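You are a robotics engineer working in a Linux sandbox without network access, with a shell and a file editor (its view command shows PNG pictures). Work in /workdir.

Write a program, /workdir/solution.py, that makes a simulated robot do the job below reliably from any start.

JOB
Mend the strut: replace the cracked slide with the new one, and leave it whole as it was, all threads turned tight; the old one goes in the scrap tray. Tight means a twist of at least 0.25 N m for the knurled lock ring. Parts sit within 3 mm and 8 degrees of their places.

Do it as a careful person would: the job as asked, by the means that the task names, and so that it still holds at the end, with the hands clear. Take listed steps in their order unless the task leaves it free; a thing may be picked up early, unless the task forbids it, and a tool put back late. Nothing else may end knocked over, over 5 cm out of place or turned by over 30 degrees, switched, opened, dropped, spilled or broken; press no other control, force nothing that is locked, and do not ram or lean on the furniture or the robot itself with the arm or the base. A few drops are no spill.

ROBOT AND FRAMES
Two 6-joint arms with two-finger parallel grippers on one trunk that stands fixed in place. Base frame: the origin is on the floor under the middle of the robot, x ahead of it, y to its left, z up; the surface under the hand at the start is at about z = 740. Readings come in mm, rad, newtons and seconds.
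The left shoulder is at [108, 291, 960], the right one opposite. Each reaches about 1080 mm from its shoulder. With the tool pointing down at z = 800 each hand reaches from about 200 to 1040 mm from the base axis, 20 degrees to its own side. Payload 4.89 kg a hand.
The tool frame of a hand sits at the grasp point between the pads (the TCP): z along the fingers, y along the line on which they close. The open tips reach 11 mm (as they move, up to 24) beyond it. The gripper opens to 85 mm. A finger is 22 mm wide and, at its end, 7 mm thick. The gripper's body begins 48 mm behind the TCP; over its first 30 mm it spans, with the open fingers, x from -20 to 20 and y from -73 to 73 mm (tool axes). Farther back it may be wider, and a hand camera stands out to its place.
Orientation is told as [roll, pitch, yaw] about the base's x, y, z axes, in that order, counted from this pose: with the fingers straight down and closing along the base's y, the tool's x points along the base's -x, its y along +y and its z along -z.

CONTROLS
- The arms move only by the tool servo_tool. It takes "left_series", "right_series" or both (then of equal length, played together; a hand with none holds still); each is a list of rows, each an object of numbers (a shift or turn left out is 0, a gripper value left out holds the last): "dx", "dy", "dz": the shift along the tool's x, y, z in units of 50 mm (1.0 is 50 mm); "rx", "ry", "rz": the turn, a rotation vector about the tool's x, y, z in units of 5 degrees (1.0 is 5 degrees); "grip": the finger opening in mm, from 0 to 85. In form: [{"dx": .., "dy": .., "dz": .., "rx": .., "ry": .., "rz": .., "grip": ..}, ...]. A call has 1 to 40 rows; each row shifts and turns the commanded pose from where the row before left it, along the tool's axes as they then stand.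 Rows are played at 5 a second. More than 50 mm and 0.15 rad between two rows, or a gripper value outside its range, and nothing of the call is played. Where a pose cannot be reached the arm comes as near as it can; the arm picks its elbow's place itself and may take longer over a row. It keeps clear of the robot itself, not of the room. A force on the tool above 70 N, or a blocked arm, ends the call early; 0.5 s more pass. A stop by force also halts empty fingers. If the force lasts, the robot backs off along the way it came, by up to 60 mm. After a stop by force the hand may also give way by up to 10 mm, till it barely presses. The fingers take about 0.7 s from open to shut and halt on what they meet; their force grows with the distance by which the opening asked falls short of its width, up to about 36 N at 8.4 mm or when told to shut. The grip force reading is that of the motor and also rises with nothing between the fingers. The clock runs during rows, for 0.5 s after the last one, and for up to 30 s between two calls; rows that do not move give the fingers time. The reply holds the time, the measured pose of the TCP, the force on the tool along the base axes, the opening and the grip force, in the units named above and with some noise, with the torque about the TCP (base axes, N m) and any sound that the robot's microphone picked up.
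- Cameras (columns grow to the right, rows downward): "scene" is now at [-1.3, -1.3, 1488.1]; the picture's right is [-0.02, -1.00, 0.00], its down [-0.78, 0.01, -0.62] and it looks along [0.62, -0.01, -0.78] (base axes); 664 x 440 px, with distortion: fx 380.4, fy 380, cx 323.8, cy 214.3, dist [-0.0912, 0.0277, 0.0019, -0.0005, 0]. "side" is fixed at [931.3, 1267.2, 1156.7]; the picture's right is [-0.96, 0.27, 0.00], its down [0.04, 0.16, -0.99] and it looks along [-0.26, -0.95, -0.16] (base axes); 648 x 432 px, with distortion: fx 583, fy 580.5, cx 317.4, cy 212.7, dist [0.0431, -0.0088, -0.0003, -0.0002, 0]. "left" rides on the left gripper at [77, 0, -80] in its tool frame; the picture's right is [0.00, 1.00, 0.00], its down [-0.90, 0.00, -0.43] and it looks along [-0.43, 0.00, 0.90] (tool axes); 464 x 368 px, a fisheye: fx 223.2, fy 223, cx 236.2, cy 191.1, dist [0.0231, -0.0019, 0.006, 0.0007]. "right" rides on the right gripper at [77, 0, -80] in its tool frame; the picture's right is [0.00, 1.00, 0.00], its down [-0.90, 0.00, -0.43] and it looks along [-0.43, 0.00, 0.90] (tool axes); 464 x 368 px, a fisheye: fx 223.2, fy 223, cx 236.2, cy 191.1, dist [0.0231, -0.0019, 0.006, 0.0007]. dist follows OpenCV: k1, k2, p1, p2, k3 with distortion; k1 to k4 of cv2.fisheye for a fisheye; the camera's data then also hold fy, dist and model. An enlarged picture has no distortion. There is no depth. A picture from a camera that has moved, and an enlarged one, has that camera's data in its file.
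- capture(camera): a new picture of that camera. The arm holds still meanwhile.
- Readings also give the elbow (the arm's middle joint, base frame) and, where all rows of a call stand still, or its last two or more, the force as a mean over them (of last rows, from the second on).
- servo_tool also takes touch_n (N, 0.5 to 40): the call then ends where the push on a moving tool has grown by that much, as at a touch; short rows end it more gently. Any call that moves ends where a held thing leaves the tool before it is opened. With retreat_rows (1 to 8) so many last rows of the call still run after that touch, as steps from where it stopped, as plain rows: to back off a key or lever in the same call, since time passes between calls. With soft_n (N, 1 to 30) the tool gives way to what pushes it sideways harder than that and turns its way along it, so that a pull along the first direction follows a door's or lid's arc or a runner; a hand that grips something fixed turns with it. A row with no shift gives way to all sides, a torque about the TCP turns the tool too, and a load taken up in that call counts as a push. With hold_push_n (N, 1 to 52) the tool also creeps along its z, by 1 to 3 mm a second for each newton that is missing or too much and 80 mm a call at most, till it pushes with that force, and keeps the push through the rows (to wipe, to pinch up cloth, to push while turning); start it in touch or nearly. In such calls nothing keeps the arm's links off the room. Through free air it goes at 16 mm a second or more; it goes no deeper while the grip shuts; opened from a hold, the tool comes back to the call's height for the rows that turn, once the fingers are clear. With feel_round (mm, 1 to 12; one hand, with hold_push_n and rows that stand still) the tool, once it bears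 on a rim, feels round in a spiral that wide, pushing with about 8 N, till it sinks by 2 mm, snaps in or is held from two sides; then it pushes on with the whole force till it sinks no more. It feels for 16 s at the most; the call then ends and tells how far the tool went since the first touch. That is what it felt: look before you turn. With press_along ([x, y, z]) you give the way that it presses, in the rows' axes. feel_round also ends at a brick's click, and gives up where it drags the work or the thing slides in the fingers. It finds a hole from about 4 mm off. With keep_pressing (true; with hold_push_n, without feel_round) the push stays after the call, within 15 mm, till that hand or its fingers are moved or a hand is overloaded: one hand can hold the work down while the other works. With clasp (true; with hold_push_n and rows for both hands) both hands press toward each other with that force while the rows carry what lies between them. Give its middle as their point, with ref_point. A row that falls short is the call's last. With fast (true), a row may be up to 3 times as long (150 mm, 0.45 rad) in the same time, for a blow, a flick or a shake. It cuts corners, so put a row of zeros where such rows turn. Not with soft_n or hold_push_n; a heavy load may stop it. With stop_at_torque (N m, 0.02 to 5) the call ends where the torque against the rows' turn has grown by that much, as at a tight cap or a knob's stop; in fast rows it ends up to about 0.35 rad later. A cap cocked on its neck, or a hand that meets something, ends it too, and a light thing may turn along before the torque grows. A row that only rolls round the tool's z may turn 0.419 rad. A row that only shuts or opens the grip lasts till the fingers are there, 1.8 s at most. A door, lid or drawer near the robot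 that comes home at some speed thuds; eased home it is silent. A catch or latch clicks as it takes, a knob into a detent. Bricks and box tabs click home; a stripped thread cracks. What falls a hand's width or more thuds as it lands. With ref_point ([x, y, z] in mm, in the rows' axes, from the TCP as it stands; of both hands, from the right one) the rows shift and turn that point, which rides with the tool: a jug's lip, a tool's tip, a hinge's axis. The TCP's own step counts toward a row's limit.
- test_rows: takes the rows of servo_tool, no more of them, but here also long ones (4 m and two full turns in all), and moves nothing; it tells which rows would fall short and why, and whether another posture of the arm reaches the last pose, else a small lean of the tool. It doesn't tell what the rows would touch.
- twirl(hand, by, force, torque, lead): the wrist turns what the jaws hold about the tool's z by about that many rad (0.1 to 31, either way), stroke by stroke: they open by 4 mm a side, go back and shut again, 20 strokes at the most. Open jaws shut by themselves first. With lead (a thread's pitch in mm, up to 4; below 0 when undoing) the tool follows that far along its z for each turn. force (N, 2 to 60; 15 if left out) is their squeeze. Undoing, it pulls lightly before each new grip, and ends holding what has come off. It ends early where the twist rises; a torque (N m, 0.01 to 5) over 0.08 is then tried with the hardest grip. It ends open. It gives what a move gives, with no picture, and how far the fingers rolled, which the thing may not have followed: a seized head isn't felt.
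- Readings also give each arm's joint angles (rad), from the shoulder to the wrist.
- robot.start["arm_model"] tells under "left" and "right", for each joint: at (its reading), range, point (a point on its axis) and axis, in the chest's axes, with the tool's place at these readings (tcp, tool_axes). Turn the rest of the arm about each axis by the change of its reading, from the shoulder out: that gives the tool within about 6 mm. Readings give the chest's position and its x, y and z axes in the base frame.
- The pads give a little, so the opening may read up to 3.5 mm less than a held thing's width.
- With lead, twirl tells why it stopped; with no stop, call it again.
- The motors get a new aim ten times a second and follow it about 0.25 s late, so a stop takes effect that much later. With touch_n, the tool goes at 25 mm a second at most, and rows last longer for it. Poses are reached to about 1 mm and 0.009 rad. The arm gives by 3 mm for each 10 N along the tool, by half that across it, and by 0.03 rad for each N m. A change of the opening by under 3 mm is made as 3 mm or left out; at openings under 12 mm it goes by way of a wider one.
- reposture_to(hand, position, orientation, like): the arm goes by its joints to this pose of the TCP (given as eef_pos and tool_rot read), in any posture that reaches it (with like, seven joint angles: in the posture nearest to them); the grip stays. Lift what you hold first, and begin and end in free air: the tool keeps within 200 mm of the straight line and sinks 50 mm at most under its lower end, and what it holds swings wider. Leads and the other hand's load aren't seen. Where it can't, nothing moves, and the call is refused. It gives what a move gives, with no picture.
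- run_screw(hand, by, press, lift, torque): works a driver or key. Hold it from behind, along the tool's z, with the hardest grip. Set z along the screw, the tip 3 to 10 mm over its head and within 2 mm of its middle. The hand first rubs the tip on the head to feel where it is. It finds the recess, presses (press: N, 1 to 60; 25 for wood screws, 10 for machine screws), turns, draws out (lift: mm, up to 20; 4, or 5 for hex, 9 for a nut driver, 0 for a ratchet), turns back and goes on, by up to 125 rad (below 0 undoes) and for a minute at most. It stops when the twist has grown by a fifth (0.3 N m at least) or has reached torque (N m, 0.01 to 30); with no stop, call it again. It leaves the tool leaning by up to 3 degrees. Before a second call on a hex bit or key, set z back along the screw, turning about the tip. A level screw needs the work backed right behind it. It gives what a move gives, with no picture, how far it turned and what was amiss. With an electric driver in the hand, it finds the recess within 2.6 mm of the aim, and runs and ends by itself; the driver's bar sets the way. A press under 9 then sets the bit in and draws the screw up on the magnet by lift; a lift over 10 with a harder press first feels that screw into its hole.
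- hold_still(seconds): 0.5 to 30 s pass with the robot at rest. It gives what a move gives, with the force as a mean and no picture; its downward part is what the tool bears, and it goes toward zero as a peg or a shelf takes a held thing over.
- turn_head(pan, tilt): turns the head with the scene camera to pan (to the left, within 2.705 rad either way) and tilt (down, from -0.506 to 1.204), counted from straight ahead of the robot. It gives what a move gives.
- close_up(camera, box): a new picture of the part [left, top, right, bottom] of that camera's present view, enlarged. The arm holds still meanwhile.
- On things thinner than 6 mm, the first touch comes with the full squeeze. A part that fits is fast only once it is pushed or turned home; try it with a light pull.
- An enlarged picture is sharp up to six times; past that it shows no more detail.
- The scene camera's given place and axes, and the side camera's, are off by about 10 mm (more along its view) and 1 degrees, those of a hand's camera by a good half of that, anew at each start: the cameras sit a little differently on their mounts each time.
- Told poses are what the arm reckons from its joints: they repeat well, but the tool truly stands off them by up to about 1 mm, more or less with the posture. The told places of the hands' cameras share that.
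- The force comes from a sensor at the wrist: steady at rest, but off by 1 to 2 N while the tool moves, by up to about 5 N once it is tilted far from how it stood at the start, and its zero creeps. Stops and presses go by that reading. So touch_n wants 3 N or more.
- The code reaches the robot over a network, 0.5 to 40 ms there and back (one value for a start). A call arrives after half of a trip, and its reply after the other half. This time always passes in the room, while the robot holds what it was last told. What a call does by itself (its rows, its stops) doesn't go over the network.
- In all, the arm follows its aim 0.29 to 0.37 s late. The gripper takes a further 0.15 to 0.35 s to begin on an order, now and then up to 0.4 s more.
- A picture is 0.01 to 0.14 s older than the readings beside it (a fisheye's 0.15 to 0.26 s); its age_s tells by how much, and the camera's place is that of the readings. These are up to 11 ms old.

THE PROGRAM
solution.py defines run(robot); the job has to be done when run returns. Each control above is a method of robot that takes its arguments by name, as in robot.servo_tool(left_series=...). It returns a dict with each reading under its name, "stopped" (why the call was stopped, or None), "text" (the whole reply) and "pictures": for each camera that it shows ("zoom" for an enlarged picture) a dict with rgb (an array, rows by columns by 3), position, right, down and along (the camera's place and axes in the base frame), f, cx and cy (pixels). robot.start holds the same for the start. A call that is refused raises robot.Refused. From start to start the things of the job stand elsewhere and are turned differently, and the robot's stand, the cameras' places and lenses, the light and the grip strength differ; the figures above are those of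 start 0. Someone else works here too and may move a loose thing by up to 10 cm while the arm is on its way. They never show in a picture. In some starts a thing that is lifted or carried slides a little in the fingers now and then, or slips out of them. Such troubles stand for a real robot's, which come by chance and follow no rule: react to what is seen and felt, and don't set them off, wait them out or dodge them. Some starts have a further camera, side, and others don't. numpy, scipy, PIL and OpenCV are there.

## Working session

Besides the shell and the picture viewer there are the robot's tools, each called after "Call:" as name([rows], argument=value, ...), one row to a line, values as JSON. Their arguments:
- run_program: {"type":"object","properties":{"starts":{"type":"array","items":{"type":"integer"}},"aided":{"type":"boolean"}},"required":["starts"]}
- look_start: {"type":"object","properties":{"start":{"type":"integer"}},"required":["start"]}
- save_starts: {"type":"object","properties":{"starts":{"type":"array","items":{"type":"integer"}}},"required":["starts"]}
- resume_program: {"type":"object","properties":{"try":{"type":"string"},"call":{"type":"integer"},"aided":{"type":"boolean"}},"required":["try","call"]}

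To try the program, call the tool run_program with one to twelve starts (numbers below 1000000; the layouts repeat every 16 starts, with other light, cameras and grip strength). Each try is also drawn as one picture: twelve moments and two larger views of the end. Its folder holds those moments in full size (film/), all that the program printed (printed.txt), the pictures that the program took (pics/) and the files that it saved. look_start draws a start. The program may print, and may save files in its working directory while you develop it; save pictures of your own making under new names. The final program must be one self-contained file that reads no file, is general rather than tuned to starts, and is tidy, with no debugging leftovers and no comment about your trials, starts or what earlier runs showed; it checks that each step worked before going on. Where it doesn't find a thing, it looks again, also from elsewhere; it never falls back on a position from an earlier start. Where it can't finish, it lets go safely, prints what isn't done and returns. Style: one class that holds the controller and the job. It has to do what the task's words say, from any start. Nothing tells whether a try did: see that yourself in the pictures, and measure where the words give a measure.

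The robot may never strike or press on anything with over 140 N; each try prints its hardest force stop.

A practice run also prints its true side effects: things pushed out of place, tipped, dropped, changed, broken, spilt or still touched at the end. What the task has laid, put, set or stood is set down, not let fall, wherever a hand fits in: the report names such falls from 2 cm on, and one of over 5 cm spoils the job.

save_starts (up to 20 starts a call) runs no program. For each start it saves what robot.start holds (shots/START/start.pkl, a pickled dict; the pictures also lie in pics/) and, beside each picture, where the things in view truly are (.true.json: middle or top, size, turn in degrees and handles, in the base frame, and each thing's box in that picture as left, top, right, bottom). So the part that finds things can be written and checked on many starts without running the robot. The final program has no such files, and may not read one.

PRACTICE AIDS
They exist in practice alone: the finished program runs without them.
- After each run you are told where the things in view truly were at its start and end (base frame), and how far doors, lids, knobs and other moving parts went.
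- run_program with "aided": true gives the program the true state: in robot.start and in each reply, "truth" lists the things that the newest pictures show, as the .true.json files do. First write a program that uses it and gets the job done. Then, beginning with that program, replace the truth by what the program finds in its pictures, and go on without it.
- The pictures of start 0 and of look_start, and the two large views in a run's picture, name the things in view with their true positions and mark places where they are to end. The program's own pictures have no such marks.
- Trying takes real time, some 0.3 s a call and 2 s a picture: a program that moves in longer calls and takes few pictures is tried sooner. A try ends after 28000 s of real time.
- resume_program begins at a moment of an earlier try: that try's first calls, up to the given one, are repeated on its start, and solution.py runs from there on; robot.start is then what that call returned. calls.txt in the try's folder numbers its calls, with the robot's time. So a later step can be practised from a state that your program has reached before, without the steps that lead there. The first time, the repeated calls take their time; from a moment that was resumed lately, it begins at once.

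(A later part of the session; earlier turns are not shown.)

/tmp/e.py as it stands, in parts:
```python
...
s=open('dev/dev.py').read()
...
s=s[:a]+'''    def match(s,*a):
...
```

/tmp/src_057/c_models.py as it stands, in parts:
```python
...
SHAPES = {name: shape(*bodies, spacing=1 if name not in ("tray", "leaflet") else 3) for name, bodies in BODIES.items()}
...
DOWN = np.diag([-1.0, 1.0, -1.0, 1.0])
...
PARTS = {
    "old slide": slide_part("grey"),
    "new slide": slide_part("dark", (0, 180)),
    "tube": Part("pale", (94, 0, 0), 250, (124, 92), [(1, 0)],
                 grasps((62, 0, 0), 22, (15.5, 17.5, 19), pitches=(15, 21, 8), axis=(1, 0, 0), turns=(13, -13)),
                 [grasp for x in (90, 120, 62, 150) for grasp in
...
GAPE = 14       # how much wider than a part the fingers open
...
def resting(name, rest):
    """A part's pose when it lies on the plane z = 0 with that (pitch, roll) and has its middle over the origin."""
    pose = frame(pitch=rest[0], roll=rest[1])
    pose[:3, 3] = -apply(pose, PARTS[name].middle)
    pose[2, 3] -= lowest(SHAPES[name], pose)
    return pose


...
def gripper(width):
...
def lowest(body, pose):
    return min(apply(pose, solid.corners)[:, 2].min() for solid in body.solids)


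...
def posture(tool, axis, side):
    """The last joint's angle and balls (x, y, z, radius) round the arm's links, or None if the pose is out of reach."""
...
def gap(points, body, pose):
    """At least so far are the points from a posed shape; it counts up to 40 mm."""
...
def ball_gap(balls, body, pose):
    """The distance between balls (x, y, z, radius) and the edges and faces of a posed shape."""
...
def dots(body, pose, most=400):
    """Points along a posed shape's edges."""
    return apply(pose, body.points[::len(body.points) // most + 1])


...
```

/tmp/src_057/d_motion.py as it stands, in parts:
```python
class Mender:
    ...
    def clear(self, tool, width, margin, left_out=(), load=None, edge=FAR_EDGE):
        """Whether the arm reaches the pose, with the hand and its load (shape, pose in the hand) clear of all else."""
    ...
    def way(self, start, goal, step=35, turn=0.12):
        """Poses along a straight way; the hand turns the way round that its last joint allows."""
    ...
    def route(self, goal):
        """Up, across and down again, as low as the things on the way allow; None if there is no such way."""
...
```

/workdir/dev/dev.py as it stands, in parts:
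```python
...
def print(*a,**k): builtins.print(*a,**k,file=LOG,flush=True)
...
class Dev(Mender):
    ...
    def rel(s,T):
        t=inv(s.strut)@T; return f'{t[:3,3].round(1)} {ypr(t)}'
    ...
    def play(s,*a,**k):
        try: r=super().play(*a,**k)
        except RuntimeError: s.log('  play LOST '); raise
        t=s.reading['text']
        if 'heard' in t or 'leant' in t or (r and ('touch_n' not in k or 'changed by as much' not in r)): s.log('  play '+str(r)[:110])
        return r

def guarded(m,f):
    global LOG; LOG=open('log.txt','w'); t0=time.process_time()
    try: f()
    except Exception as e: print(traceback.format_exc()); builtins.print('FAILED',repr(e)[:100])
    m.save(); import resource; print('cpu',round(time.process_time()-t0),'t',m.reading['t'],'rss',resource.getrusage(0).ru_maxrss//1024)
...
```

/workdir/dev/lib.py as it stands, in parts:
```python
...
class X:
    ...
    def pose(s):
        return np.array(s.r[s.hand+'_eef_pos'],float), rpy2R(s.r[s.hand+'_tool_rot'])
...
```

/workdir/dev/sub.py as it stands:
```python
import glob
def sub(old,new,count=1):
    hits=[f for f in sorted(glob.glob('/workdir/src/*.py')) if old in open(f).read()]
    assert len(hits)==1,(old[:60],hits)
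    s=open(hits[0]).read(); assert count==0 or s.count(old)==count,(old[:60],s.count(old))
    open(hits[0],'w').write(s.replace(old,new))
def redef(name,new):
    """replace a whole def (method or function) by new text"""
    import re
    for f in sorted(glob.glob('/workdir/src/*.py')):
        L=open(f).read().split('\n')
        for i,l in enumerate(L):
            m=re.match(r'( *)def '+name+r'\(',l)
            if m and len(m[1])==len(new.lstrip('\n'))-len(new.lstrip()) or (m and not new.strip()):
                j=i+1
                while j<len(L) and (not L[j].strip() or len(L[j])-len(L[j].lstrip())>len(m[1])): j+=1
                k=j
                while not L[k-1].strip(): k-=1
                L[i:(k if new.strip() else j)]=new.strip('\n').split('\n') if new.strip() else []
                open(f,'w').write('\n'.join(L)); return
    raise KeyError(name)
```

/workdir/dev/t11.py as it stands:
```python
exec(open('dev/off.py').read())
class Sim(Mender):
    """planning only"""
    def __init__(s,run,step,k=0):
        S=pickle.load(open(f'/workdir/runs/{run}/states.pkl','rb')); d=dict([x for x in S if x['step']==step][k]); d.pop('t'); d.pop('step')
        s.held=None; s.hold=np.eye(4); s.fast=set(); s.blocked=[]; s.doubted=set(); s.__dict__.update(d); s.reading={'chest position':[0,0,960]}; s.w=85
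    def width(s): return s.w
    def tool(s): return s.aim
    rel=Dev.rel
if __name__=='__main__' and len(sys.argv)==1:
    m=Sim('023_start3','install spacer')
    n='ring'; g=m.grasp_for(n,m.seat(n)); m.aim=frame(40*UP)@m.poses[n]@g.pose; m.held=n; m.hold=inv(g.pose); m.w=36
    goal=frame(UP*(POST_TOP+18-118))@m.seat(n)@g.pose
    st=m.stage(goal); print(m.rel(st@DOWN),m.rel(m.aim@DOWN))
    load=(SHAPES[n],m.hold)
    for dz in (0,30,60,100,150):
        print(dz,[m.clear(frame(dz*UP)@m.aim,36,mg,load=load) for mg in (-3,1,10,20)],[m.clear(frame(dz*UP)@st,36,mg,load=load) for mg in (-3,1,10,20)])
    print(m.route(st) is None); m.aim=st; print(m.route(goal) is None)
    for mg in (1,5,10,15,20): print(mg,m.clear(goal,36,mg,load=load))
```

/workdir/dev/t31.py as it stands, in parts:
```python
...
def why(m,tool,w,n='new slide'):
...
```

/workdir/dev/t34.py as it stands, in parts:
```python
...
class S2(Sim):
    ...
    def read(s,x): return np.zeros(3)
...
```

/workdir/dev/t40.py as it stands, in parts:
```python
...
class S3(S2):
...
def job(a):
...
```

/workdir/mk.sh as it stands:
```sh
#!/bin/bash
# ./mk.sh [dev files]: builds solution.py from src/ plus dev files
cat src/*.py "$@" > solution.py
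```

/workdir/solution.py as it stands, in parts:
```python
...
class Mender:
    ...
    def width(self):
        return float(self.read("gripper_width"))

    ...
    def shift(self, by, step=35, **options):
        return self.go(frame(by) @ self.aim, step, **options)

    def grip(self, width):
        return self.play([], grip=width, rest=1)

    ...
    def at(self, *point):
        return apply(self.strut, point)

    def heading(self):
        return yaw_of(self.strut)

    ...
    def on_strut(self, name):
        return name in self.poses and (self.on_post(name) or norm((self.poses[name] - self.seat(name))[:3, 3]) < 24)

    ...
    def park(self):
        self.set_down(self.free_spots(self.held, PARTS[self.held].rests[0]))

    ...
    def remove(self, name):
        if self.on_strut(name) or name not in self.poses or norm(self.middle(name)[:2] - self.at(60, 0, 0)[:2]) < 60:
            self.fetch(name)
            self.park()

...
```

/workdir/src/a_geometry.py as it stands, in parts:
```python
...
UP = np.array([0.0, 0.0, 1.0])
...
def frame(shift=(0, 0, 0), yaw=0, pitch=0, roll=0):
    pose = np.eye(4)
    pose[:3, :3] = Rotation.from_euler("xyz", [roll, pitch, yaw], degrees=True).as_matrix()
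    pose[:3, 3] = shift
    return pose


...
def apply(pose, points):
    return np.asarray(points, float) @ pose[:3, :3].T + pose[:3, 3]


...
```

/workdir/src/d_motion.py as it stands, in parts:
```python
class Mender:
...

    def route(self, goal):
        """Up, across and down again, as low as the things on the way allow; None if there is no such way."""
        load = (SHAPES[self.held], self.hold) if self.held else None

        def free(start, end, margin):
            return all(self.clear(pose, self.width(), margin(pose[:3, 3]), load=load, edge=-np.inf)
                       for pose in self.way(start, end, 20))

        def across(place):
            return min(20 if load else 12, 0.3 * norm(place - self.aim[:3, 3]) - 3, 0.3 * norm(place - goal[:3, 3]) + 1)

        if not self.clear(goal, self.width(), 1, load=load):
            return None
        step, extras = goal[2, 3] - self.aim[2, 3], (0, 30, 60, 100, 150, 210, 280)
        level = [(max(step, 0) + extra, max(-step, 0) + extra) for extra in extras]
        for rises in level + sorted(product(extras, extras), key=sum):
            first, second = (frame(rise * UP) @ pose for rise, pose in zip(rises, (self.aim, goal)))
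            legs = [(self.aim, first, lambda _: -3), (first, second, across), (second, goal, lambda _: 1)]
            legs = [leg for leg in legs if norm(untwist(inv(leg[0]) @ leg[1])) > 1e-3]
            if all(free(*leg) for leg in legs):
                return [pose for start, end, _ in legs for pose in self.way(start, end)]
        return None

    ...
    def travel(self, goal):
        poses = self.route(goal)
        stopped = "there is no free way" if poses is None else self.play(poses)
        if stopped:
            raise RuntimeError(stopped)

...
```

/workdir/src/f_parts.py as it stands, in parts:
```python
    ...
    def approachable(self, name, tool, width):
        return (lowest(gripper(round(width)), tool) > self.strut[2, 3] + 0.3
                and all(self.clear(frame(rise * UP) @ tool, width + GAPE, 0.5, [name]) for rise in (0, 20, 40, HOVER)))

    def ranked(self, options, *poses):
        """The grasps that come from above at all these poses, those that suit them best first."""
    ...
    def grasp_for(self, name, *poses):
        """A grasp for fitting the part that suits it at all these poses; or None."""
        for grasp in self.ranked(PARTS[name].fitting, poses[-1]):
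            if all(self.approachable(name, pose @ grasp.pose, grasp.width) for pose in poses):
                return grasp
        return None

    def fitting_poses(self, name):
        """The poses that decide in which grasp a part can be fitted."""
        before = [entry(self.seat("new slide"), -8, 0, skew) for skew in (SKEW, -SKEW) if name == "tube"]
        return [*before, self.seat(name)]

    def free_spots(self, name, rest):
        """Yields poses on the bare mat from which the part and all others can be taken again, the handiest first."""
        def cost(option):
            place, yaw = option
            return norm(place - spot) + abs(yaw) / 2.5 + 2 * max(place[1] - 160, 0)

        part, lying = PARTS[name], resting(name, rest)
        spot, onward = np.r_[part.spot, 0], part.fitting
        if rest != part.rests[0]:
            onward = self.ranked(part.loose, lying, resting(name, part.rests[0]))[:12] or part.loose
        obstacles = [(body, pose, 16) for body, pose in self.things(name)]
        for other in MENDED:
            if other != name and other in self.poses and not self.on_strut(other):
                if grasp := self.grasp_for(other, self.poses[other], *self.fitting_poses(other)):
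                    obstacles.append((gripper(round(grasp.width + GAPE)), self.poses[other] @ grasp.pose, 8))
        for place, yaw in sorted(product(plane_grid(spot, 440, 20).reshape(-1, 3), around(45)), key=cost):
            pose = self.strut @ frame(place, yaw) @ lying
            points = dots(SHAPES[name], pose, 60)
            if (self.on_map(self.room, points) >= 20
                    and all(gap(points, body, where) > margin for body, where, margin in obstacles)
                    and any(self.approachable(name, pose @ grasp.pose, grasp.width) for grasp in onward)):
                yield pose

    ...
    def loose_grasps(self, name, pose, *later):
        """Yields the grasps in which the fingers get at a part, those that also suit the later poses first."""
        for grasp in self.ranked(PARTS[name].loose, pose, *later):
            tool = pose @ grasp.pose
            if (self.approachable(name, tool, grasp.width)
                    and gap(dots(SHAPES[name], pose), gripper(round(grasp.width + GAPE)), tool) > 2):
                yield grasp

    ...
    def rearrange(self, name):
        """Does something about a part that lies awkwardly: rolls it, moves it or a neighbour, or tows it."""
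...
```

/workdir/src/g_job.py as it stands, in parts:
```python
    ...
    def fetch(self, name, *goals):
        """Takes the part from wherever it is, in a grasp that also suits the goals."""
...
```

```bash
cd /workdir && cat > dev/t41.py <<'EOF'
import sys
exec(open('/workdir/dev/t40.py').read().split("def job(a)")[0])
exec("def why"+open('/workdir/dev/t31.py').read().split("def why")[1].split("if __name__")[0])
n='collar'
m=S3('057_start94','install collar'); m.L=[]
m.poses[n]=m.strut@frame((22,84,0),55)@resting(n,(-20,90)); part=PARTS[n]
for k in range(3):
    P=m.poses[n]
    print('at',m.rel(P),'present',np.argmax([resting(n, rest)[2, :3] @ P[2, :3] for rest in part.rests]))
    spots=list(islice(m.free_spots(n,(0,0)),80)); print(' upright spots',len(spots))
    G=list(m.loose_grasps(n,P,resting(n,(0,0)))); print(' grasps',len(G),[ (m.rel(P@g.pose@DOWN),g.width) for g in G[:4]])
    R=m.ranked(part.loose,P,resting(n,(0,0)))
    for g in R[:12]: print('    ',m.rel(P@g.pose@DOWN),g.width,m.approachable(n,P@g.pose,g.width),round(gap(dots(SHAPES[n], P), gripper(round(g.width + GAPE)), P@g.pose),1),round(lowest(gripper(round(g.width)),P@g.pose)-740,1))
    m.rearrange(n)
n='new slide'
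m=S3('049_start61','install new slide'); m.L=[]
m.poses[n]=m.strut@frame((64,28,12),3)@resting(n,(0,180))
try: m.fetch(n)
except RuntimeError: print(m.L)
goal=m.strut@frame((-123.1,40,69.5),78.1,-27.7,24.5)@DOWN
load=(SHAPES[n],m.hold)
for p in m.way(frame(100*UP)@m.aim,frame(100*UP)@goal,60,0.2): print(m.rel(p@DOWN),m.clear(p,m.w,12,edge=-np.inf,load=load),why(m,p,m.w),m.posture(p) and round(m.posture(p)[0],2))
for r in (0,30,60,100,150): print(r,[m.clear(frame(r*UP)@g,m.w,mg,load=load) for g in (m.aim,goal) for mg in (-3,1,20)])
EOF
timeout 400 python3 dev/t41.py | cut -c1-220
```

```text
at [21.7 95.7 15.5] [ 55. -20.  90.] present 1
 upright spots 80
 grasps 0 []
     [34.3 73.4 23.7] [-24.2  53.2  13.4] 51.5 False 7.0 -1.4
     [34.3 73.4 23.7] [155.8 -53.2 -13.4] 51.5 False 7.0 -1.4
     [30.  77.1 19.6] [-24.2  53.2  13.4] 51.5 False 7.0 -5.4
     [30.  77.1 19.6] [155.8 -53.2 -13.4] 51.5 False 7.0 -5.4
     [31.8 74.6 26.8] [-27.9  41.5  10.7] 51.5 False 7.0 0.1
     [31.8 74.6 26.8] [152.1 -41.5 -10.7] 51.5 False 7.0 0.1
     [28.4 77.9 21.6] [-27.9  41.5  10.7] 51.5 False 7.0 -5.0
     [28.4 77.9 21.6] [152.1 -41.5 -10.7] 51.5 False 7.0 -5.0
     [28.8 76.3 29.2] [-30.4  29.7   9.2] 51.5 False 7.0 1.9
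     [28.8 76.3 29.2] [149.6 -29.7  -9.2] 51.5 False 7.0 1.9
     [32.9 71.4 23.1] [-9.8 49.5 31.8] 51.5 False 7.0 -7.7
     [32.9 71.4 23.1] [170.2 -49.5 -31.8] 51.5 False 7.0 -7.7
at [21.7 95.7 15.5] [ 55. -20.  90.] present 1
 upright spots 80
 grasps 0 []
     [34.3 73.4 23.7] [-24.2  53.2  13.4] 51.5 False 7.0 -1.4
     [34.3 73.4 23.7] [155.8 -53.2 -13.4] 51.5 False 7.0 -1.4
     [30.  77.1 19.6] [-24.2  53.2  13.4] 51.5 False 7.0 -5.4
     [30.  77.1 19.6] [155.8 -53.2 -13.4] 51.5 False 7.0 -5.4
     [31.8 74.6 26.8] [-27.9  41.5  10.7] 51.5 False 7.0 0.1
     [31.8 74.6 26.8] [152.1 -41.5 -10.7] 51.5 False 7.0 0.1
     [28.4 77.9 21.6] [-27.9  41.5  10.7] 51.5 False 7.0 -5.0
     [28.4 77.9 21.6] [152.1 -41.5 -10.7] 51.5 False 7.0 -5.0
     [28.8 76.3 29.2] [-30.4  29.7   9.2] 51.5 False 7.0 1.9
     [28.8 76.3 29.2] [149.6 -29.7  -9.2] 51.5 False 7.0 1.9
     [32.9 71.4 23.1] [-9.8 49.5 31.8] 51.5 False 7.0 -7.7
     [32.9 71.4 23.1] [170.2 -49.5 -31.8] 51.5 False 7.0 -7.7
at [21.7 95.7 15.5] [ 55. -20.  90.] present 1
 upright spots 80
 grasps 0 []
     [34.3 73.4 23.7] [-24.2  53.2  13.4] 51.5 False 7.0 -1.4
     [34.3 73.4 23.7] [155.8 -53.2 -13.4] 51.5 False 7.0 -1.4
     [30.  77.1 19.6] [-24.2  53.2  13.4] 51.5 False 7.0 -5.4
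     [30.  77.1 19.6] [155.8 -53.2 -13.4] 51.5 False 7.0 -5.4
     [31.8 74.6 26.8] [-27.9  41.5  10.7] 51.5 False 7.0 0.1
     [31.8 74.6 26.8] [152.1 -41.5 -10.7] 51.5 False 7.0 0.1
     [28.4 77.9 21.6] [-27.9  41.5  10.7] 51.5 False 7.0 -5.0
     [28.4 77.9 21.6] [152.1 -41.5 -10.7] 51.5 False 7.0 -5.0
     [28.8 76.3 29.2] [-30.4  29.7   9.2] 51.5 False 7.0 1.9
     [28.8 76.3 29.2] [149.6 -29.7  -9.2] 51.5 False 7.0 1.9
     [32.9 71.4 23.1] [-9.8 49.5 31.8] 51.5 False 7.0 -7.7
     [32.9 71.4 23.1] [170.2 -49.5 -31.8] 51.5 False 7.0 -7.7
['take', 'NOWAY move/set_down/bring [67.3 45.1 77.1] [81. 60. -0.] -> [-123.1   40.    69.5] [ 78.1 -27.7  24.5]']
[ 43.6  44.5 176.1] [83.5 49.   4.5] False [] -0.89
[ 19.8  43.9 175.2] [84.5 38.   7.7] False [] -1.01
[ -4.   43.2 174.2] [84.7 27.  10.4] False [] -1.12
[-27.8  42.6 173.3] [84.4 15.9 12.9] False [] -1.22
[-51.6  41.9 172.3] [83.7  4.9 15.3] True [] -1.31
[-75.4  41.3 171.4] [82.5 -6.1 17.9] True [] -1.41
[-99.2  40.7 170.4] [ 80.7 -16.9  20.9] True [] -1.51
[-123.    40.   169.5] [ 78.1 -27.7  24.5] True [] -1.64
0 [True, True, False, True, True, False]
30 [True, True, False, True, True, False]
60 [True, True, True, True, True, False]
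100 [True, True, True, True, True, True]
150 [False, False, False, True, True, True]
```

```bash
cd /workdir && cat > /tmp/ed.py <<'EOF'
exec(open('dev/sub.py').read())
sub('''                if grasp := self.grasp_for(other, self.poses[other], *self.fitting_poses(other)):
                    obstacles.append((gripper(round(grasp.width + GAPE)), self.poses[other] @ grasp.pose, 8))
''','''                grasp = self.grasp_for(other, self.poses[other], *self.fitting_poses(other))
                obstacles.append((gripper(round(grasp.width + GAPE)), self.poses[other] @ grasp.pose, 8) if grasp
                                 else (SHAPES[other], self.poses[other], 35))
''')
EOF
python3 /tmp/ed.py; awk 'length>120' src/*.py
cat >> dev/t41.py <<'EOF'
for r in (60,100,130):
  for p in m.way(frame(r*UP)@m.aim,frame(r*UP)@goal,60,0.2):
    arm=m.posture(p); pts=np.vstack([dots(gripper(round(m.w)),p),dots(load[0],p@load[1],200)])
    print(r,m.rel(p@DOWN),None if arm is None else [(o,round(ball_gap(arm[1],SHAPES[o],m.poses[o])),round(gap(pts,SHAPES[o],m.poses[o]))) for o in ('stand','leaflet')], None if arm is None else round((apply(inv(m.strut), arm[1][:, :3])[:, 1] - arm[1][:, 3]).min()))
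EOF
timeout 400 python3 dev/t41.py | grep -v "^     " | cut -c1-220
```

```text
at [21.7 95.7 15.5] [ 55. -20.  90.] present 1
 upright spots 80
 grasps 0 []
at [21.7 95.7 15.5] [ 55. -20.  90.] present 1
 upright spots 80
 grasps 0 []
at [ 69.1 132.4  15.5] [ 55. -20.  90.] present 1
 upright spots 80
 grasps 1 [('[ 76.3 113.   29.2] [-30.4  29.7   9.2]', 51.5)]
['take', 'NOWAY move/set_down/bring [67.3 45.1 77.1] [81. 60. -0.] -> [-123.1   40.    69.5] [ 78.1 -27.7  24.5]']
[ 43.6  44.5 176.1] [83.5 49.   4.5] False [] -0.89
[ 19.8  43.9 175.2] [84.5 38.   7.7] False [] -1.01
[ -4.   43.2 174.2] [84.7 27.  10.4] False [] -1.12
[-27.8  42.6 173.3] [84.4 15.9 12.9] False [] -1.22
[-51.6  41.9 172.3] [83.7  4.9 15.3] True [] -1.31
[-75.4  41.3 171.4] [82.5 -6.1 17.9] True [] -1.41
[-99.2  40.7 170.4] [ 80.7 -16.9  20.9] True [] -1.51
[-123.    40.   169.5] [ 78.1 -27.7  24.5] True [] -1.64
0 [True, True, False, True, True, False]
30 [True, True, False, True, True, False]
60 [True, True, True, True, True, False]
100 [True, True, True, True, True, True]
150 [False, False, False, True, True, True]
60 [ 43.5  44.5 136.1] [83.5 49.   4.5] [('stand', 312, 10), ('leaflet', 248, 40)] -92
60 [ 19.7  43.9 135.2] [84.5 38.   7.7] [('stand', 223, 2), ('leaflet', 230, 40)] -113
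60 [ -4.1  43.2 134.2] [84.7 27.  10.4] [('stand', 68, 8), ('leaflet', 209, 40)] -135
60 [-27.8  42.6 133.3] [84.4 15.9 12.9] [('stand', 58, 12), ('leaflet', 188, 40)] -157
60 [-51.6  41.9 132.3] [83.7  4.9 15.3] [('stand', 54, 8), ('leaflet', 167, 40)] -177
60 [-75.4  41.3 131.4] [82.5 -6.1 17.9] [('stand', 56, -1), ('leaflet', 147, 40)] -195
60 [-99.2  40.7 130.4] [ 80.7 -16.9  20.9] [('stand', 67, 5), ('leaflet', 128, 40)] -230Traceback (most recent call last):
  File "/workdir/dev/t41.py", line 27, in <module>
    print(r,m.rel(p@DOWN),None if arm is None else [(o,round(ball_gap(arm[1],SHAPES[o],m.poses[o])),round(gap(pts,SHAPES[o],m.poses[o]))) for o in ('stand','leaflet')], None if arm is None else round((apply(inv(m.strut), arm[1][:, :3])[:, 1] - arm[1][:, 3]).min()))
                                                       ~~~~~^^^^^^^^^^^^^^^^^^^^^^^^^^^^^^^^^^^^^^^
OverflowError: cannot convert float infinity to integer
```

```bash
cd /workdir && cat > /tmp/ed.py <<'EOF'
exec(open('dev/sub.py').read())
sub('''    def route(self, goal):
        """Up, across and down again, as low as the things on the way allow; None if there is no such way."""
        load = (SHAPES[self.held], self.hold) if self.held else None
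''','''    def route(self, goal, narrow=False):
        """Up, across and down again, as low as the things on the way allow; None if there is no such way."""
        load = (SHAPES[self.held], self.hold) if self.held else None
        berth = 6 if narrow else 20 if load else 12
''')
sub('''min(20 if load else 12, 0.3''','''min(berth, 0.3''')
sub('''        poses = self.route(goal)
        stopped = "there''','''        poses = self.route(goal)
        if poses is None:
            poses = self.route(goal, narrow=True)
        stopped = "there''')
EOF
python3 /tmp/ed.py; awk 'length>120' src/*.py
nohup python3 dev/t40.py 14 2 6 "new slide" pin spacer collar ring cap > view/t40.txt 2>&1 &
for i in $(seq 57); do sleep 10; pgrep -f t40.py >/dev/null || break; done; cat view/t40.txt | cut -c1-330
```

```text
049_start61 pin {'ok': 14, 'tow': 5, 'under': 3}
049_start61 spacer {'ok': 14, 'tow': 1, 'under': 2}
049_start61 new slide {'ok': 14, 'tow': 0, 'under': 0}
049_start61 ring {'ok': 14, 'tow': 0, 'under': 4}
049_start61 collar {'ok': 14, 'tow': 1, 'under': 3}
049_start61 cap {'ok': 14, 'tow': 1, 'under': 5}
057_start94 new slide {'ok': 14, 'tow': 0, 'under': 0}
057_start94 spacer {'ok': 14, 'tow': 1, 'under': 4}
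057_start94 pin {'ok': 12, 'tow': 7, 'under': 1, 'NONE': 2}
  NONE [ 35. -48.  34.] yaw-122 rest(0, -90) 12s install pin | tow72- | tow48- | tow28- | the pin lies where the fingers
  NONE [ 27. -59.  22.] yaw-89 rest(0, -90) 10s install pin | tow72- | tow48- | tow28- | the pin lies where the fingers
057_start94 ring {'ok': 14, 'tow': 0, 'under': 4}
057_start94 collar {'ok': 14, 'tow': 2, 'under': 7}
057_start94 cap {'ok': 14, 'tow': 1, 'under': 5}
057_start91 new slide {'ok': 14, 'tow': 0, 'under': 0}
057_start91 pin {'ok': 14, 'tow': 4, 'under': 3}
057_start91 spacer {'ok': 13, 'tow': 1, 'under': 6, 'NONE': 1}
  NONE [ 13. -46.  23.] yaw-146 rest(0, 0) 19s install spacer | tow72- | tow48- | tow28- | the spacer lies where the fing
```

```bash
cd /workdir; for i in $(seq 57); do sleep 10; pgrep -f t40.py >/dev/null || break; done
```

```text
(no output)
```

```bash
cd /workdir; for i in $(seq 57); do sleep 10; pgrep -f t40.py >/dev/null || break; done; cat view/t40.txt | cut -c1-330 | tail -n +12
```

```text
057_start94 ring {'ok': 14, 'tow': 0, 'under': 4}
057_start94 collar {'ok': 14, 'tow': 2, 'under': 7}
057_start94 cap {'ok': 14, 'tow': 1, 'under': 5}
057_start91 new slide {'ok': 14, 'tow': 0, 'under': 0}
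057_start91 pin {'ok': 14, 'tow': 4, 'under': 3}
057_start91 spacer {'ok': 13, 'tow': 1, 'under': 6, 'NONE': 1}
  NONE [ 13. -46.  23.] yaw-146 rest(0, 0) 19s install spacer | tow72- | tow48- | tow28- | the spacer lies where the fing
057_start91 ring {'ok': 14, 'tow': 0, 'under': 2}
057_start91 collar {'ok': 14, 'tow': 3, 'under': 7}
057_start86 new slide {'ok': 14, 'tow': 0, 'under': 0}
057_start91 cap {'ok': 14, 'tow': 3, 'under': 9}
057_start86 pin {'ok': 14, 'tow': 2, 'under': 4}
057_start86 spacer {'ok': 14, 'tow': 2, 'under': 7}
057_start86 ring {'ok': 14, 'tow': 1, 'under': 4}
057_start86 collar {'ok': 14, 'tow': 2, 'under': 7}
057_start86 cap {'ok': 14, 'tow': 3, 'under': 7}
057_start88 new slide {'ok': 14, 'tow': 0, 'under': 0}
057_start88 spacer {'ok': 14, 'tow': 3, 'under': 4}
057_start88 pin {'ok': 14, 'tow': 7, 'under': 3}
057_start88 ring {'ok': 14, 'tow': 0, 'under': 10}
057_start88 collar {'ok': 14, 'tow': 4, 'under': 8}
057_start88 cap {'ok': 14, 'tow': 2, 'under': 7}
054_start68 new slide {'ok': 14, 'tow': 0, 'under': 0}
054_start68 spacer {'ok': 14, 'tow': 0, 'under': 7}
054_start68 pin {'ok': 14, 'tow': 5, 'under': 2}
054_start68 ring {'ok': 14, 'tow': 1, 'under': 2}
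054_start68 collar {'ok': 14, 'tow': 0, 'under': 8}
054_start68 cap {'ok': 14, 'tow': 1, 'under': 5}
```

```bash
cd /workdir && cat dev/x3.py dev/x7.py | head -50; cat > dev/x9.py <<'EOF'
class Drop(Dev):
    def install(s,name):
        if name in s.todo and not s.on_strut(name):
            s.todo.remove(name); s.fetch(name,*s.fitting_poses(name))
            for k in range(40):
                p=s.at(s.rng.uniform(-55,110),s.rng.uniform(-45,50),0)
                if abs(apply(inv(s.strut),p)[0])<42 and abs(apply(inv(s.strut),p)[1])<42: continue
                poses=None
                for h in (3,15,30,50):
                    tool=frame(p+(12+h)*UP,s.heading()+s.rng.uniform(-180,180))@resting(name,PARTS[name].rests[0])@inv(s.hold)
                    if s.clear(tool,s.width()+8,2,load=(SHAPES[name],s.hold)): poses=s.route(tool)
                    if poses: break
                if poses:
                    s.play(poses); print('  DROP',name,s.rel(s.tool()@s.hold)); w=s.width(); s.held=None; s.grip(w+8); s.shift(25*UP); s.held=name
                    raise RuntimeError('dropped on purpose')
            s.park()
        return super().install(name)
def run(robot):
    m=Drop(robot); m.rng=np.random.default_rng(int(abs(robot.start['left_eef_pos'][0]*100+robot.start['right_eef_pos'][1]*1000)))
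    m.todo=['pin']+list(m.rng.choice(['spacer','collar','ring','cap'],2,replace=False)); guarded(m,m.work)
EOF
./mk.sh dev/dev.py dev/x9.py; python3 -c "import ast;ast.parse(open('solution.py').read())"
```

```text
def run(robot):
    m=Dev(robot); guarded(m,m.work)
def run(robot):
    m=Dev(robot)
    def f():
        m.find_strut(); m.survey(); m.tag='x'
        m.poses['new slide']=frame(m.T['new slide']['centre'],m.T['new slide']['yaw']+180)@frame((-13.7,0,-15))
        while (step:=m.next_step())[1]!='tube': m.attempt(*step)
        fork=m.seat('old slide'); S=m.seat('tube')
        D=[S@frame((0,0,40)),entry(fork,-8,-5,20),S@frame((0,14,40)),entry(fork,-8,5,-20),S@frame((0,30,40)),entry(fork,-8),S@frame((0,52,40)),entry(fork,-4,0,10),S@frame((10,25,45),12),S@frame((5,7,40),3),S@frame((20,-15,45),-10)]
        D=[D[5],D[9],D[0],D[7],entry(fork,-12,3,-6),S@frame((12,-6,40),4),D[3],S@frame((8,10,40),-3),D[2],S@frame((10,-8,30),-2)]
        k0=ORDER[min(ORDER,key=lambda p:norm(np.array(p)-m.T['new slide']['centre'][:2]))] if ORDER else k0
        for k in range(k0,k0+5):
            for _ in range(3):
                try: m.tag='get'; m.fetch('tube',*m.fitting_poses('tube')); break
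                except RuntimeError as e: print('  ! fetch',e); m.recover()
            else: return
            if m.reading['t']>1000: return
            m.bring(D[k%len(D)]); m.tag=f'drop{k%len(D)}'
            m.play([],grip=m.width()+12,rest=5); m.play([],grip=0,rest=5); m.T.pop('brace tube',None); robot.capture(camera='scene')
            t=m.T.get('brace tube'); print(f"DROP {k%len(D)} at {m.reading['t']:.0f} ->",t and (apply(inv(m.strut),t['centre']).round(),round((t['yaw']-m.heading())%360-180),t['tilt']))
            m.recover()
    guarded(m,f)
ORDER={(750,-274):6,(1057,-206):0,(993,499):0,(1014,-188):1,(886,484):4,(943,-52):8}

def _mt(s,v,p,r):
    a=Mender.match_tube(s,v,p,r); b=Mender.match_loose(s,'tube',v,p,np.arange(-3,4,1.5),15,0.04)
    print(f'    bar {s.rel(p)} tube {a[0]:.2f} {s.rel(a[1])}',s.err('tube',a[1]),f'LOOSE {b[0]:.2f}',s.err('tube',b[1])); return a
Dev.match_tube=_mt
```

Call:
run_program(starts=[96,97,98,99,100,101,104,110], aided=true)

```text
start 96: the program ran to its end; ended at 1537 s after 732 calls; force stops 0; side effects: none; picture: runs/059_start96/film.png
truly, at the start (base frame, mm): new slide middle [885.0, 205.0, 755.0], turned 53.0 degrees; brace tube middle [777.0, 218.0, 808.0], turned -135.0 degrees; brace pin middle [703.0, 159.0, 808.0], turned -135.0 degrees; spacer sleeve middle [689.0, 131.0, 833.0], turned -135.0 degrees; strap collar middle [682.0, 124.0, 851.0], turned -135.0 degrees; knurled lock ring middle [689.0, 131.0, 866.0], turned -135.0 degrees; eye cap middle [689.0, 131.0, 907.0], turned -135.0 degrees; cracked slide middle [699.0, 140.0, 807.0], turned -135.0 degrees; scrap tray top [458.0, -53.0, 744.0], turned -129.0 degrees; scrap tray middle [458.0, -53.0, 755.0], turned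 -129.0 degrees
truly, at the end (base frame, mm): new slide middle [699.0, 139.0, 807.0], turned -137.0 degrees; brace tube middle [777.0, 218.0, 808.0], turned -134.0 degrees; brace pin middle [703.0, 158.0, 808.0], turned 45.0 degrees; spacer sleeve middle [690.0, 131.0, 833.0], turned -67.0 degrees; strap collar middle [682.0, 124.0, 851.0], turned -135.0 degrees; knurled lock ring middle [689.0, 131.0, 866.0], turned -4.0 degrees; eye cap middle [689.0, 131.0, 907.0], turned -135.0 degrees; cracked slide middle [457.0, -52.0, 759.0], turned -135.0 degrees; scrap tray top [458.0, -53.0, 744.0], turned -129.0 degrees; scrap tray middle [458.0, -53.0, 755.0], turned -129.0 degrees; set screw box middle [679.0, -269.0, 762.0], turned -138.0 degrees; strut leaflet middle [857.0, -22.0, 873.0], turned -133.0 degrees

start 97: the program ran to its end; ended at 1448 s after 731 calls; force stops 0; side effects: none; picture: runs/059_start97/film.png
truly, at the start (base frame, mm): new slide middle [1014.0, -188.0, 755.0], turned -25.0 degrees; brace tube middle [804.0, -195.0, 808.0], turned -180.0 degrees; brace pin middle [710.0, -184.0, 808.0], turned -180.0 degrees; spacer sleeve middle [680.0, -195.0, 833.0], turned -180.0 degrees; strap collar middle [670.0, -195.0, 851.0], turned -180.0 degrees; knurled lock ring middle [680.0, -195.0, 866.0], turned -180.0 degrees; eye cap middle [680.0, -195.0, 907.0], turned -180.0 degrees; cracked slide middle [694.0, -195.0, 807.0], turned -180.0 degrees; scrap tray top [386.0, -190.0, 744.0], turned -164.0 degrees; strut leaflet middle [713.0, -395.0, 873.0], turned 171.0 degrees; set screw box middle [390.0, -470.0, 762.0], turned 177.0 degrees; scrap tray middle [386.0, -190.0, 755.0], turned -164.0 degrees
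truly, at the end (base frame, mm): new slide middle [693.0, -195.0, 807.0], turned -180.0 degrees; brace tube middle [803.0, -195.0, 808.0], turned -180.0 degrees; brace pin middle [709.0, -184.0, 808.0], turned 1.0 degrees; spacer sleeve middle [680.0, -195.0, 833.0], turned -179.0 degrees; strap collar middle [670.0, -194.0, 851.0], turned -180.0 degrees; knurled lock ring middle [680.0, -195.0, 866.0], turned -116.0 degrees; eye cap middle [680.0, -195.0, 907.0], turned -180.0 degrees; cracked slide middle [386.0, -189.0, 759.0], turned -180.0 degrees; scrap tray top [386.0, -190.0, 744.0], turned -164.0 degrees; scrap tray middle [386.0, -190.0, 755.0], turned -164.0 degrees; set screw box middle [390.0, -470.0, 762.0], turned 177.0 degrees; strut leaflet middle [713.0, -395.0, 873.0], turned 171.0 degrees

start 98: the program ran to its end; ended at 1710 s after 694 calls; force stops 0; side effects: none; picture: runs/059_start98/film.png
truly, at the start (base frame, mm): new slide middle [875.0, -104.0, 755.0], turned -95.0 degrees; brace tube middle [854.0, -245.0, 808.0], turned 180.0 degrees; brace pin middle [760.0, -234.0, 808.0], turned -180.0 degrees; spacer sleeve middle [730.0, -245.0, 833.0], turned 180.0 degrees; strap collar middle [720.0, -245.0, 851.0], turned 180.0 degrees; knurled lock ring middle [730.0, -245.0, 866.0], turned -180.0 degrees; eye cap middle [730.0, -245.0, 907.0], turned -180.0 degrees; cracked slide middle [744.0, -245.0, 807.0], turned 180.0 degrees; scrap tray top [428.0, -293.0, 744.0], turned -144.0 degrees; strut leaflet middle [758.0, -428.0, 873.0], turned -179.0 degrees; set screw box middle [440.0, -520.0, 762.0], turned 177.0 degrees
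truly, at the end (base frame, mm): new slide middle [744.0, -246.0, 807.0], turned 179.0 degrees; brace tube middle [594.0, -77.0, 753.0], turned 87.0 degrees; brace pin middle [702.0, -145.0, 747.0], turned -180.0 degrees; spacer sleeve middle [639.0, -145.0, 751.0], turned 180.0 degrees; strap collar middle [801.0, -154.0, 747.0], turned -180.0 degrees; knurled lock ring middle [769.0, -94.0, 748.0], turned -109.0 degrees; eye cap middle [669.0, -86.0, 767.0], turned -180.0 degrees; cracked slide middle [429.0, -293.0, 759.0], turned 180.0 degrees; scrap tray top [428.0, -293.0, 744.0], turned -144.0 degrees; strut leaflet middle [758.0, -428.0, 873.0], turned -179.0 degrees
FAILED RuntimeError('too many tries with the tube')

start 99: the program ran to its end; ended at 1446 s after 740 calls; force stops 0; side effects: none; picture: runs/059_start99/film.png
truly, at the start (base frame, mm): new slide middle [1048.0, -461.0, 755.0], turned 9.0 degrees; brace tube middle [754.0, -395.0, 808.0], turned 180.0 degrees; brace pin middle [660.0, -384.0, 808.0], turned -180.0 degrees; spacer sleeve middle [630.0, -395.0, 833.0], turned 180.0 degrees; strap collar middle [620.0, -395.0, 851.0], turned 180.0 degrees; knurled lock ring middle [630.0, -395.0, 866.0], turned -180.0 degrees; eye cap middle [630.0, -395.0, 907.0], turned -180.0 degrees; cracked slide middle [644.0, -395.0, 807.0], turned 180.0 degrees; scrap tray top [416.0, -394.0, 744.0], turned 163.0 degrees; set screw box middle [340.0, -670.0, 762.0], turned 177.0 degrees; scrap tray middle [416.0, -394.0, 755.0], turned 163.0 degrees
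truly, at the end (base frame, mm): new slide middle [643.0, -395.0, 807.0], turned -180.0 degrees; brace tube middle [753.0, -395.0, 808.0], turned -180.0 degrees; brace pin middle [659.0, -384.0, 808.0], turned -179.0 degrees; spacer sleeve middle [630.0, -394.0, 833.0], turned -73.0 degrees; strap collar middle [620.0, -394.0, 851.0], turned -180.0 degrees; knurled lock ring middle [630.0, -395.0, 866.0], turned -78.0 degrees; eye cap middle [630.0, -395.0, 907.0], turned -180.0 degrees; cracked slide middle [415.0, -393.0, 759.0], turned 180.0 degrees; scrap tray top [416.0, -394.0, 744.0], turned 163.0 degrees; scrap tray middle [416.0, -394.0, 755.0], turned 163.0 degrees; set screw box middle [340.0, -670.0, 762.0], turned 177.0 degrees; strut leaflet middle [721.0, -628.0, 873.0], turned -176.0 degrees

start 100: the program ran to its end; ended at 1290 s after 605 calls; force stops 0; side effects: none; picture: runs/059_start100/film.png
truly, at the start (base frame, mm): new slide middle [1088.0, -260.0, 755.0], turned 111.0 degrees; brace tube middle [754.0, -345.0, 808.0], turned -180.0 degrees; brace pin middle [660.0, -334.0, 808.0], turned -180.0 degrees; spacer sleeve middle [630.0, -345.0, 833.0], turned -180.0 degrees; strap collar middle [620.0, -345.0, 851.0], turned -180.0 degrees; knurled lock ring middle [630.0, -345.0, 866.0], turned -180.0 degrees; eye cap middle [630.0, -345.0, 907.0], turned -180.0 degrees; cracked slide middle [644.0, -345.0, 807.0], turned -180.0 degrees; scrap tray top [385.0, -308.0, 744.0], turned 150.0 degrees; strut leaflet middle [632.0, -560.0, 873.0], turned -177.0 degrees; set screw box middle [340.0, -620.0, 762.0], turned 177.0 degrees
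truly, at the end (base frame, mm): new slide middle [643.0, -345.0, 807.0], turned 180.0 degrees; brace tube middle [753.0, -345.0, 808.0], turned 180.0 degrees; brace pin middle [609.0, -287.0, 754.0], turned -122.0 degrees; spacer sleeve middle [539.0, -245.0, 751.0], turned 180.0 degrees; strap collar middle [740.0, -193.0, 747.0], turned -180.0 degrees; knurled lock ring middle [671.0, -195.0, 748.0], turned -99.0 degrees; eye cap middle [568.0, -185.0, 767.0], turned 180.0 degrees; cracked slide middle [383.0, -305.0, 759.0], turned 180.0 degrees; scrap tray top [385.0, -308.0, 744.0], turned 150.0 degrees; strut leaflet middle [632.0, -560.0, 873.0], turned -177.0 degrees; scrap tray middle [385.0, -308.0, 755.0], turned 150.0 degrees
FAILED RuntimeError('too many tries with the pin')

start 101: the program ran to its end; ended at 1223 s after 648 calls; force stops 0; side effects: none; picture: runs/059_start101/film.png
truly, at the start (base frame, mm): new slide middle [1047.0, 408.0, 755.0], turned -136.0 degrees; brace tube middle [848.0, 218.0, 808.0], turned -135.0 degrees; brace pin middle [774.0, 159.0, 808.0], turned -135.0 degrees; spacer sleeve middle [760.0, 131.0, 833.0], turned -135.0 degrees; strap collar middle [753.0, 124.0, 851.0], turned -135.0 degrees; knurled lock ring middle [760.0, 131.0, 866.0], turned -135.0 degrees; eye cap middle [760.0, 131.0, 907.0], turned -135.0 degrees; cracked slide middle [770.0, 140.0, 807.0], turned -135.0 degrees; scrap tray top [622.0, -11.0, 744.0], turned -112.0 degrees
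truly, at the end (base frame, mm): new slide middle [770.0, 139.0, 807.0], turned -137.0 degrees; brace tube middle [848.0, 218.0, 808.0], turned -135.0 degrees; brace pin middle [774.0, 158.0, 808.0], turned -134.0 degrees; spacer sleeve middle [761.0, 131.0, 833.0], turned -145.0 degrees; strap collar middle [753.0, 124.0, 851.0], turned -136.0 degrees; knurled lock ring middle [760.0, 131.0, 866.0], turned -3.0 degrees; eye cap middle [760.0, 131.0, 907.0], turned 46.0 degrees; cracked slide middle [622.0, -13.0, 759.0], turned -135.0 degrees; scrap tray top [622.0, -11.0, 744.0], turned -112.0 degrees; scrap tray middle [622.0, -11.0, 755.0], turned -112.0 degrees; set screw box middle [750.0, -269.0, 762.0], turned -138.0 degrees; strut leaflet middle [1002.0, 69.0, 873.0], turned -131.0 degrees

start 104: the program ran to its end; ended at 2453 s after 1150 calls; force stops 0; side effects: none; picture: runs/059_start104/film.png
truly, at the start (base frame, mm): new slide middle [1052.0, -302.0, 755.0], turned 21.0 degrees; brace tube middle [854.0, -345.0, 808.0], turned -180.0 degrees; brace pin middle [760.0, -334.0, 808.0], turned -180.0 degrees; spacer sleeve middle [730.0, -345.0, 833.0], turned -180.0 degrees; strap collar middle [720.0, -345.0, 851.0], turned -180.0 degrees; knurled lock ring middle [730.0, -345.0, 866.0], turned -180.0 degrees; eye cap middle [730.0, -345.0, 907.0], turned -180.0 degrees; cracked slide middle [744.0, -345.0, 807.0], turned -180.0 degrees; scrap tray top [493.0, -437.0, 744.0], turned -140.0 degrees; scrap tray middle [493.0, -437.0, 755.0], turned -140.0 degrees; set screw box middle [440.0, -620.0, 762.0], turned 177.0 degrees
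truly, at the end (base frame, mm): new slide middle [744.0, -346.0, 807.0], turned 178.0 degrees; brace tube middle [854.0, -346.0, 808.0], turned -180.0 degrees; brace pin middle [760.0, -335.0, 808.0], turned 155.0 degrees; spacer sleeve middle [730.0, -344.0, 833.0], turned -180.0 degrees; strap collar middle [720.0, -344.0, 851.0], turned -180.0 degrees; knurled lock ring middle [730.0, -345.0, 866.0], turned -115.0 degrees; eye cap middle [730.0, -345.0, 907.0], turned 0.0 degrees; cracked slide middle [493.0, -436.0, 759.0], turned -180.0 degrees; scrap tray top [493.0, -437.0, 744.0], turned -140.0 degrees; scrap tray middle [493.0, -437.0, 755.0], turned -140.0 degrees; set screw box middle [440.0, -620.0, 762.0], turned 177.0 degrees; strut leaflet middle [849.0, -595.0, 873.0], turned -179.0 degrees

start 110: the program ran to its end; ended at 1228 s after 603 calls; force stops 0; side effects: none; picture: runs/059_start110/film.png
truly, at the start (base frame, mm): new slide middle [993.0, 499.0, 755.0], turned 26.0 degrees; brace tube middle [777.0, 289.0, 808.0], turned -135.0 degrees; brace pin middle [703.0, 230.0, 808.0], turned -135.0 degrees; spacer sleeve middle [689.0, 202.0, 833.0], turned -135.0 degrees; strap collar middle [682.0, 194.0, 851.0], turned -135.0 degrees; knurled lock ring middle [689.0, 202.0, 866.0], turned -135.0 degrees; eye cap middle [689.0, 202.0, 907.0], turned -135.0 degrees; cracked slide middle [699.0, 211.0, 807.0], turned -135.0 degrees; scrap tray top [492.0, 32.0, 744.0], turned -148.0 degrees; scrap tray middle [492.0, 32.0, 755.0], turned -148.0 degrees; set screw box middle [679.0, -198.0, 762.0], turned -138.0 degrees
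truly, at the end (base frame, mm): new slide middle [699.0, 210.0, 807.0], turned -137.0 degrees; brace tube middle [777.0, 288.0, 808.0], turned -135.0 degrees; brace pin middle [703.0, 229.0, 808.0], turned 20.0 degrees; spacer sleeve middle [690.0, 202.0, 833.0], turned -136.0 degrees; strap collar middle [682.0, 195.0, 851.0], turned -136.0 degrees; knurled lock ring middle [689.0, 202.0, 866.0], turned -14.0 degrees; eye cap middle [689.0, 202.0, 907.0], turned 45.0 degrees; cracked slide middle [490.0, 32.0, 759.0], turned -135.0 degrees; scrap tray top [492.0, 32.0, 744.0], turned -148.0 degrees; scrap tray middle [492.0, 32.0, 755.0], turned -148.0 degrees; set screw box middle [679.0, -198.0, 762.0], turned -138.0 degrees; strut leaflet middle [909.0, 185.0, 873.0], turned -136.0 degrees
```

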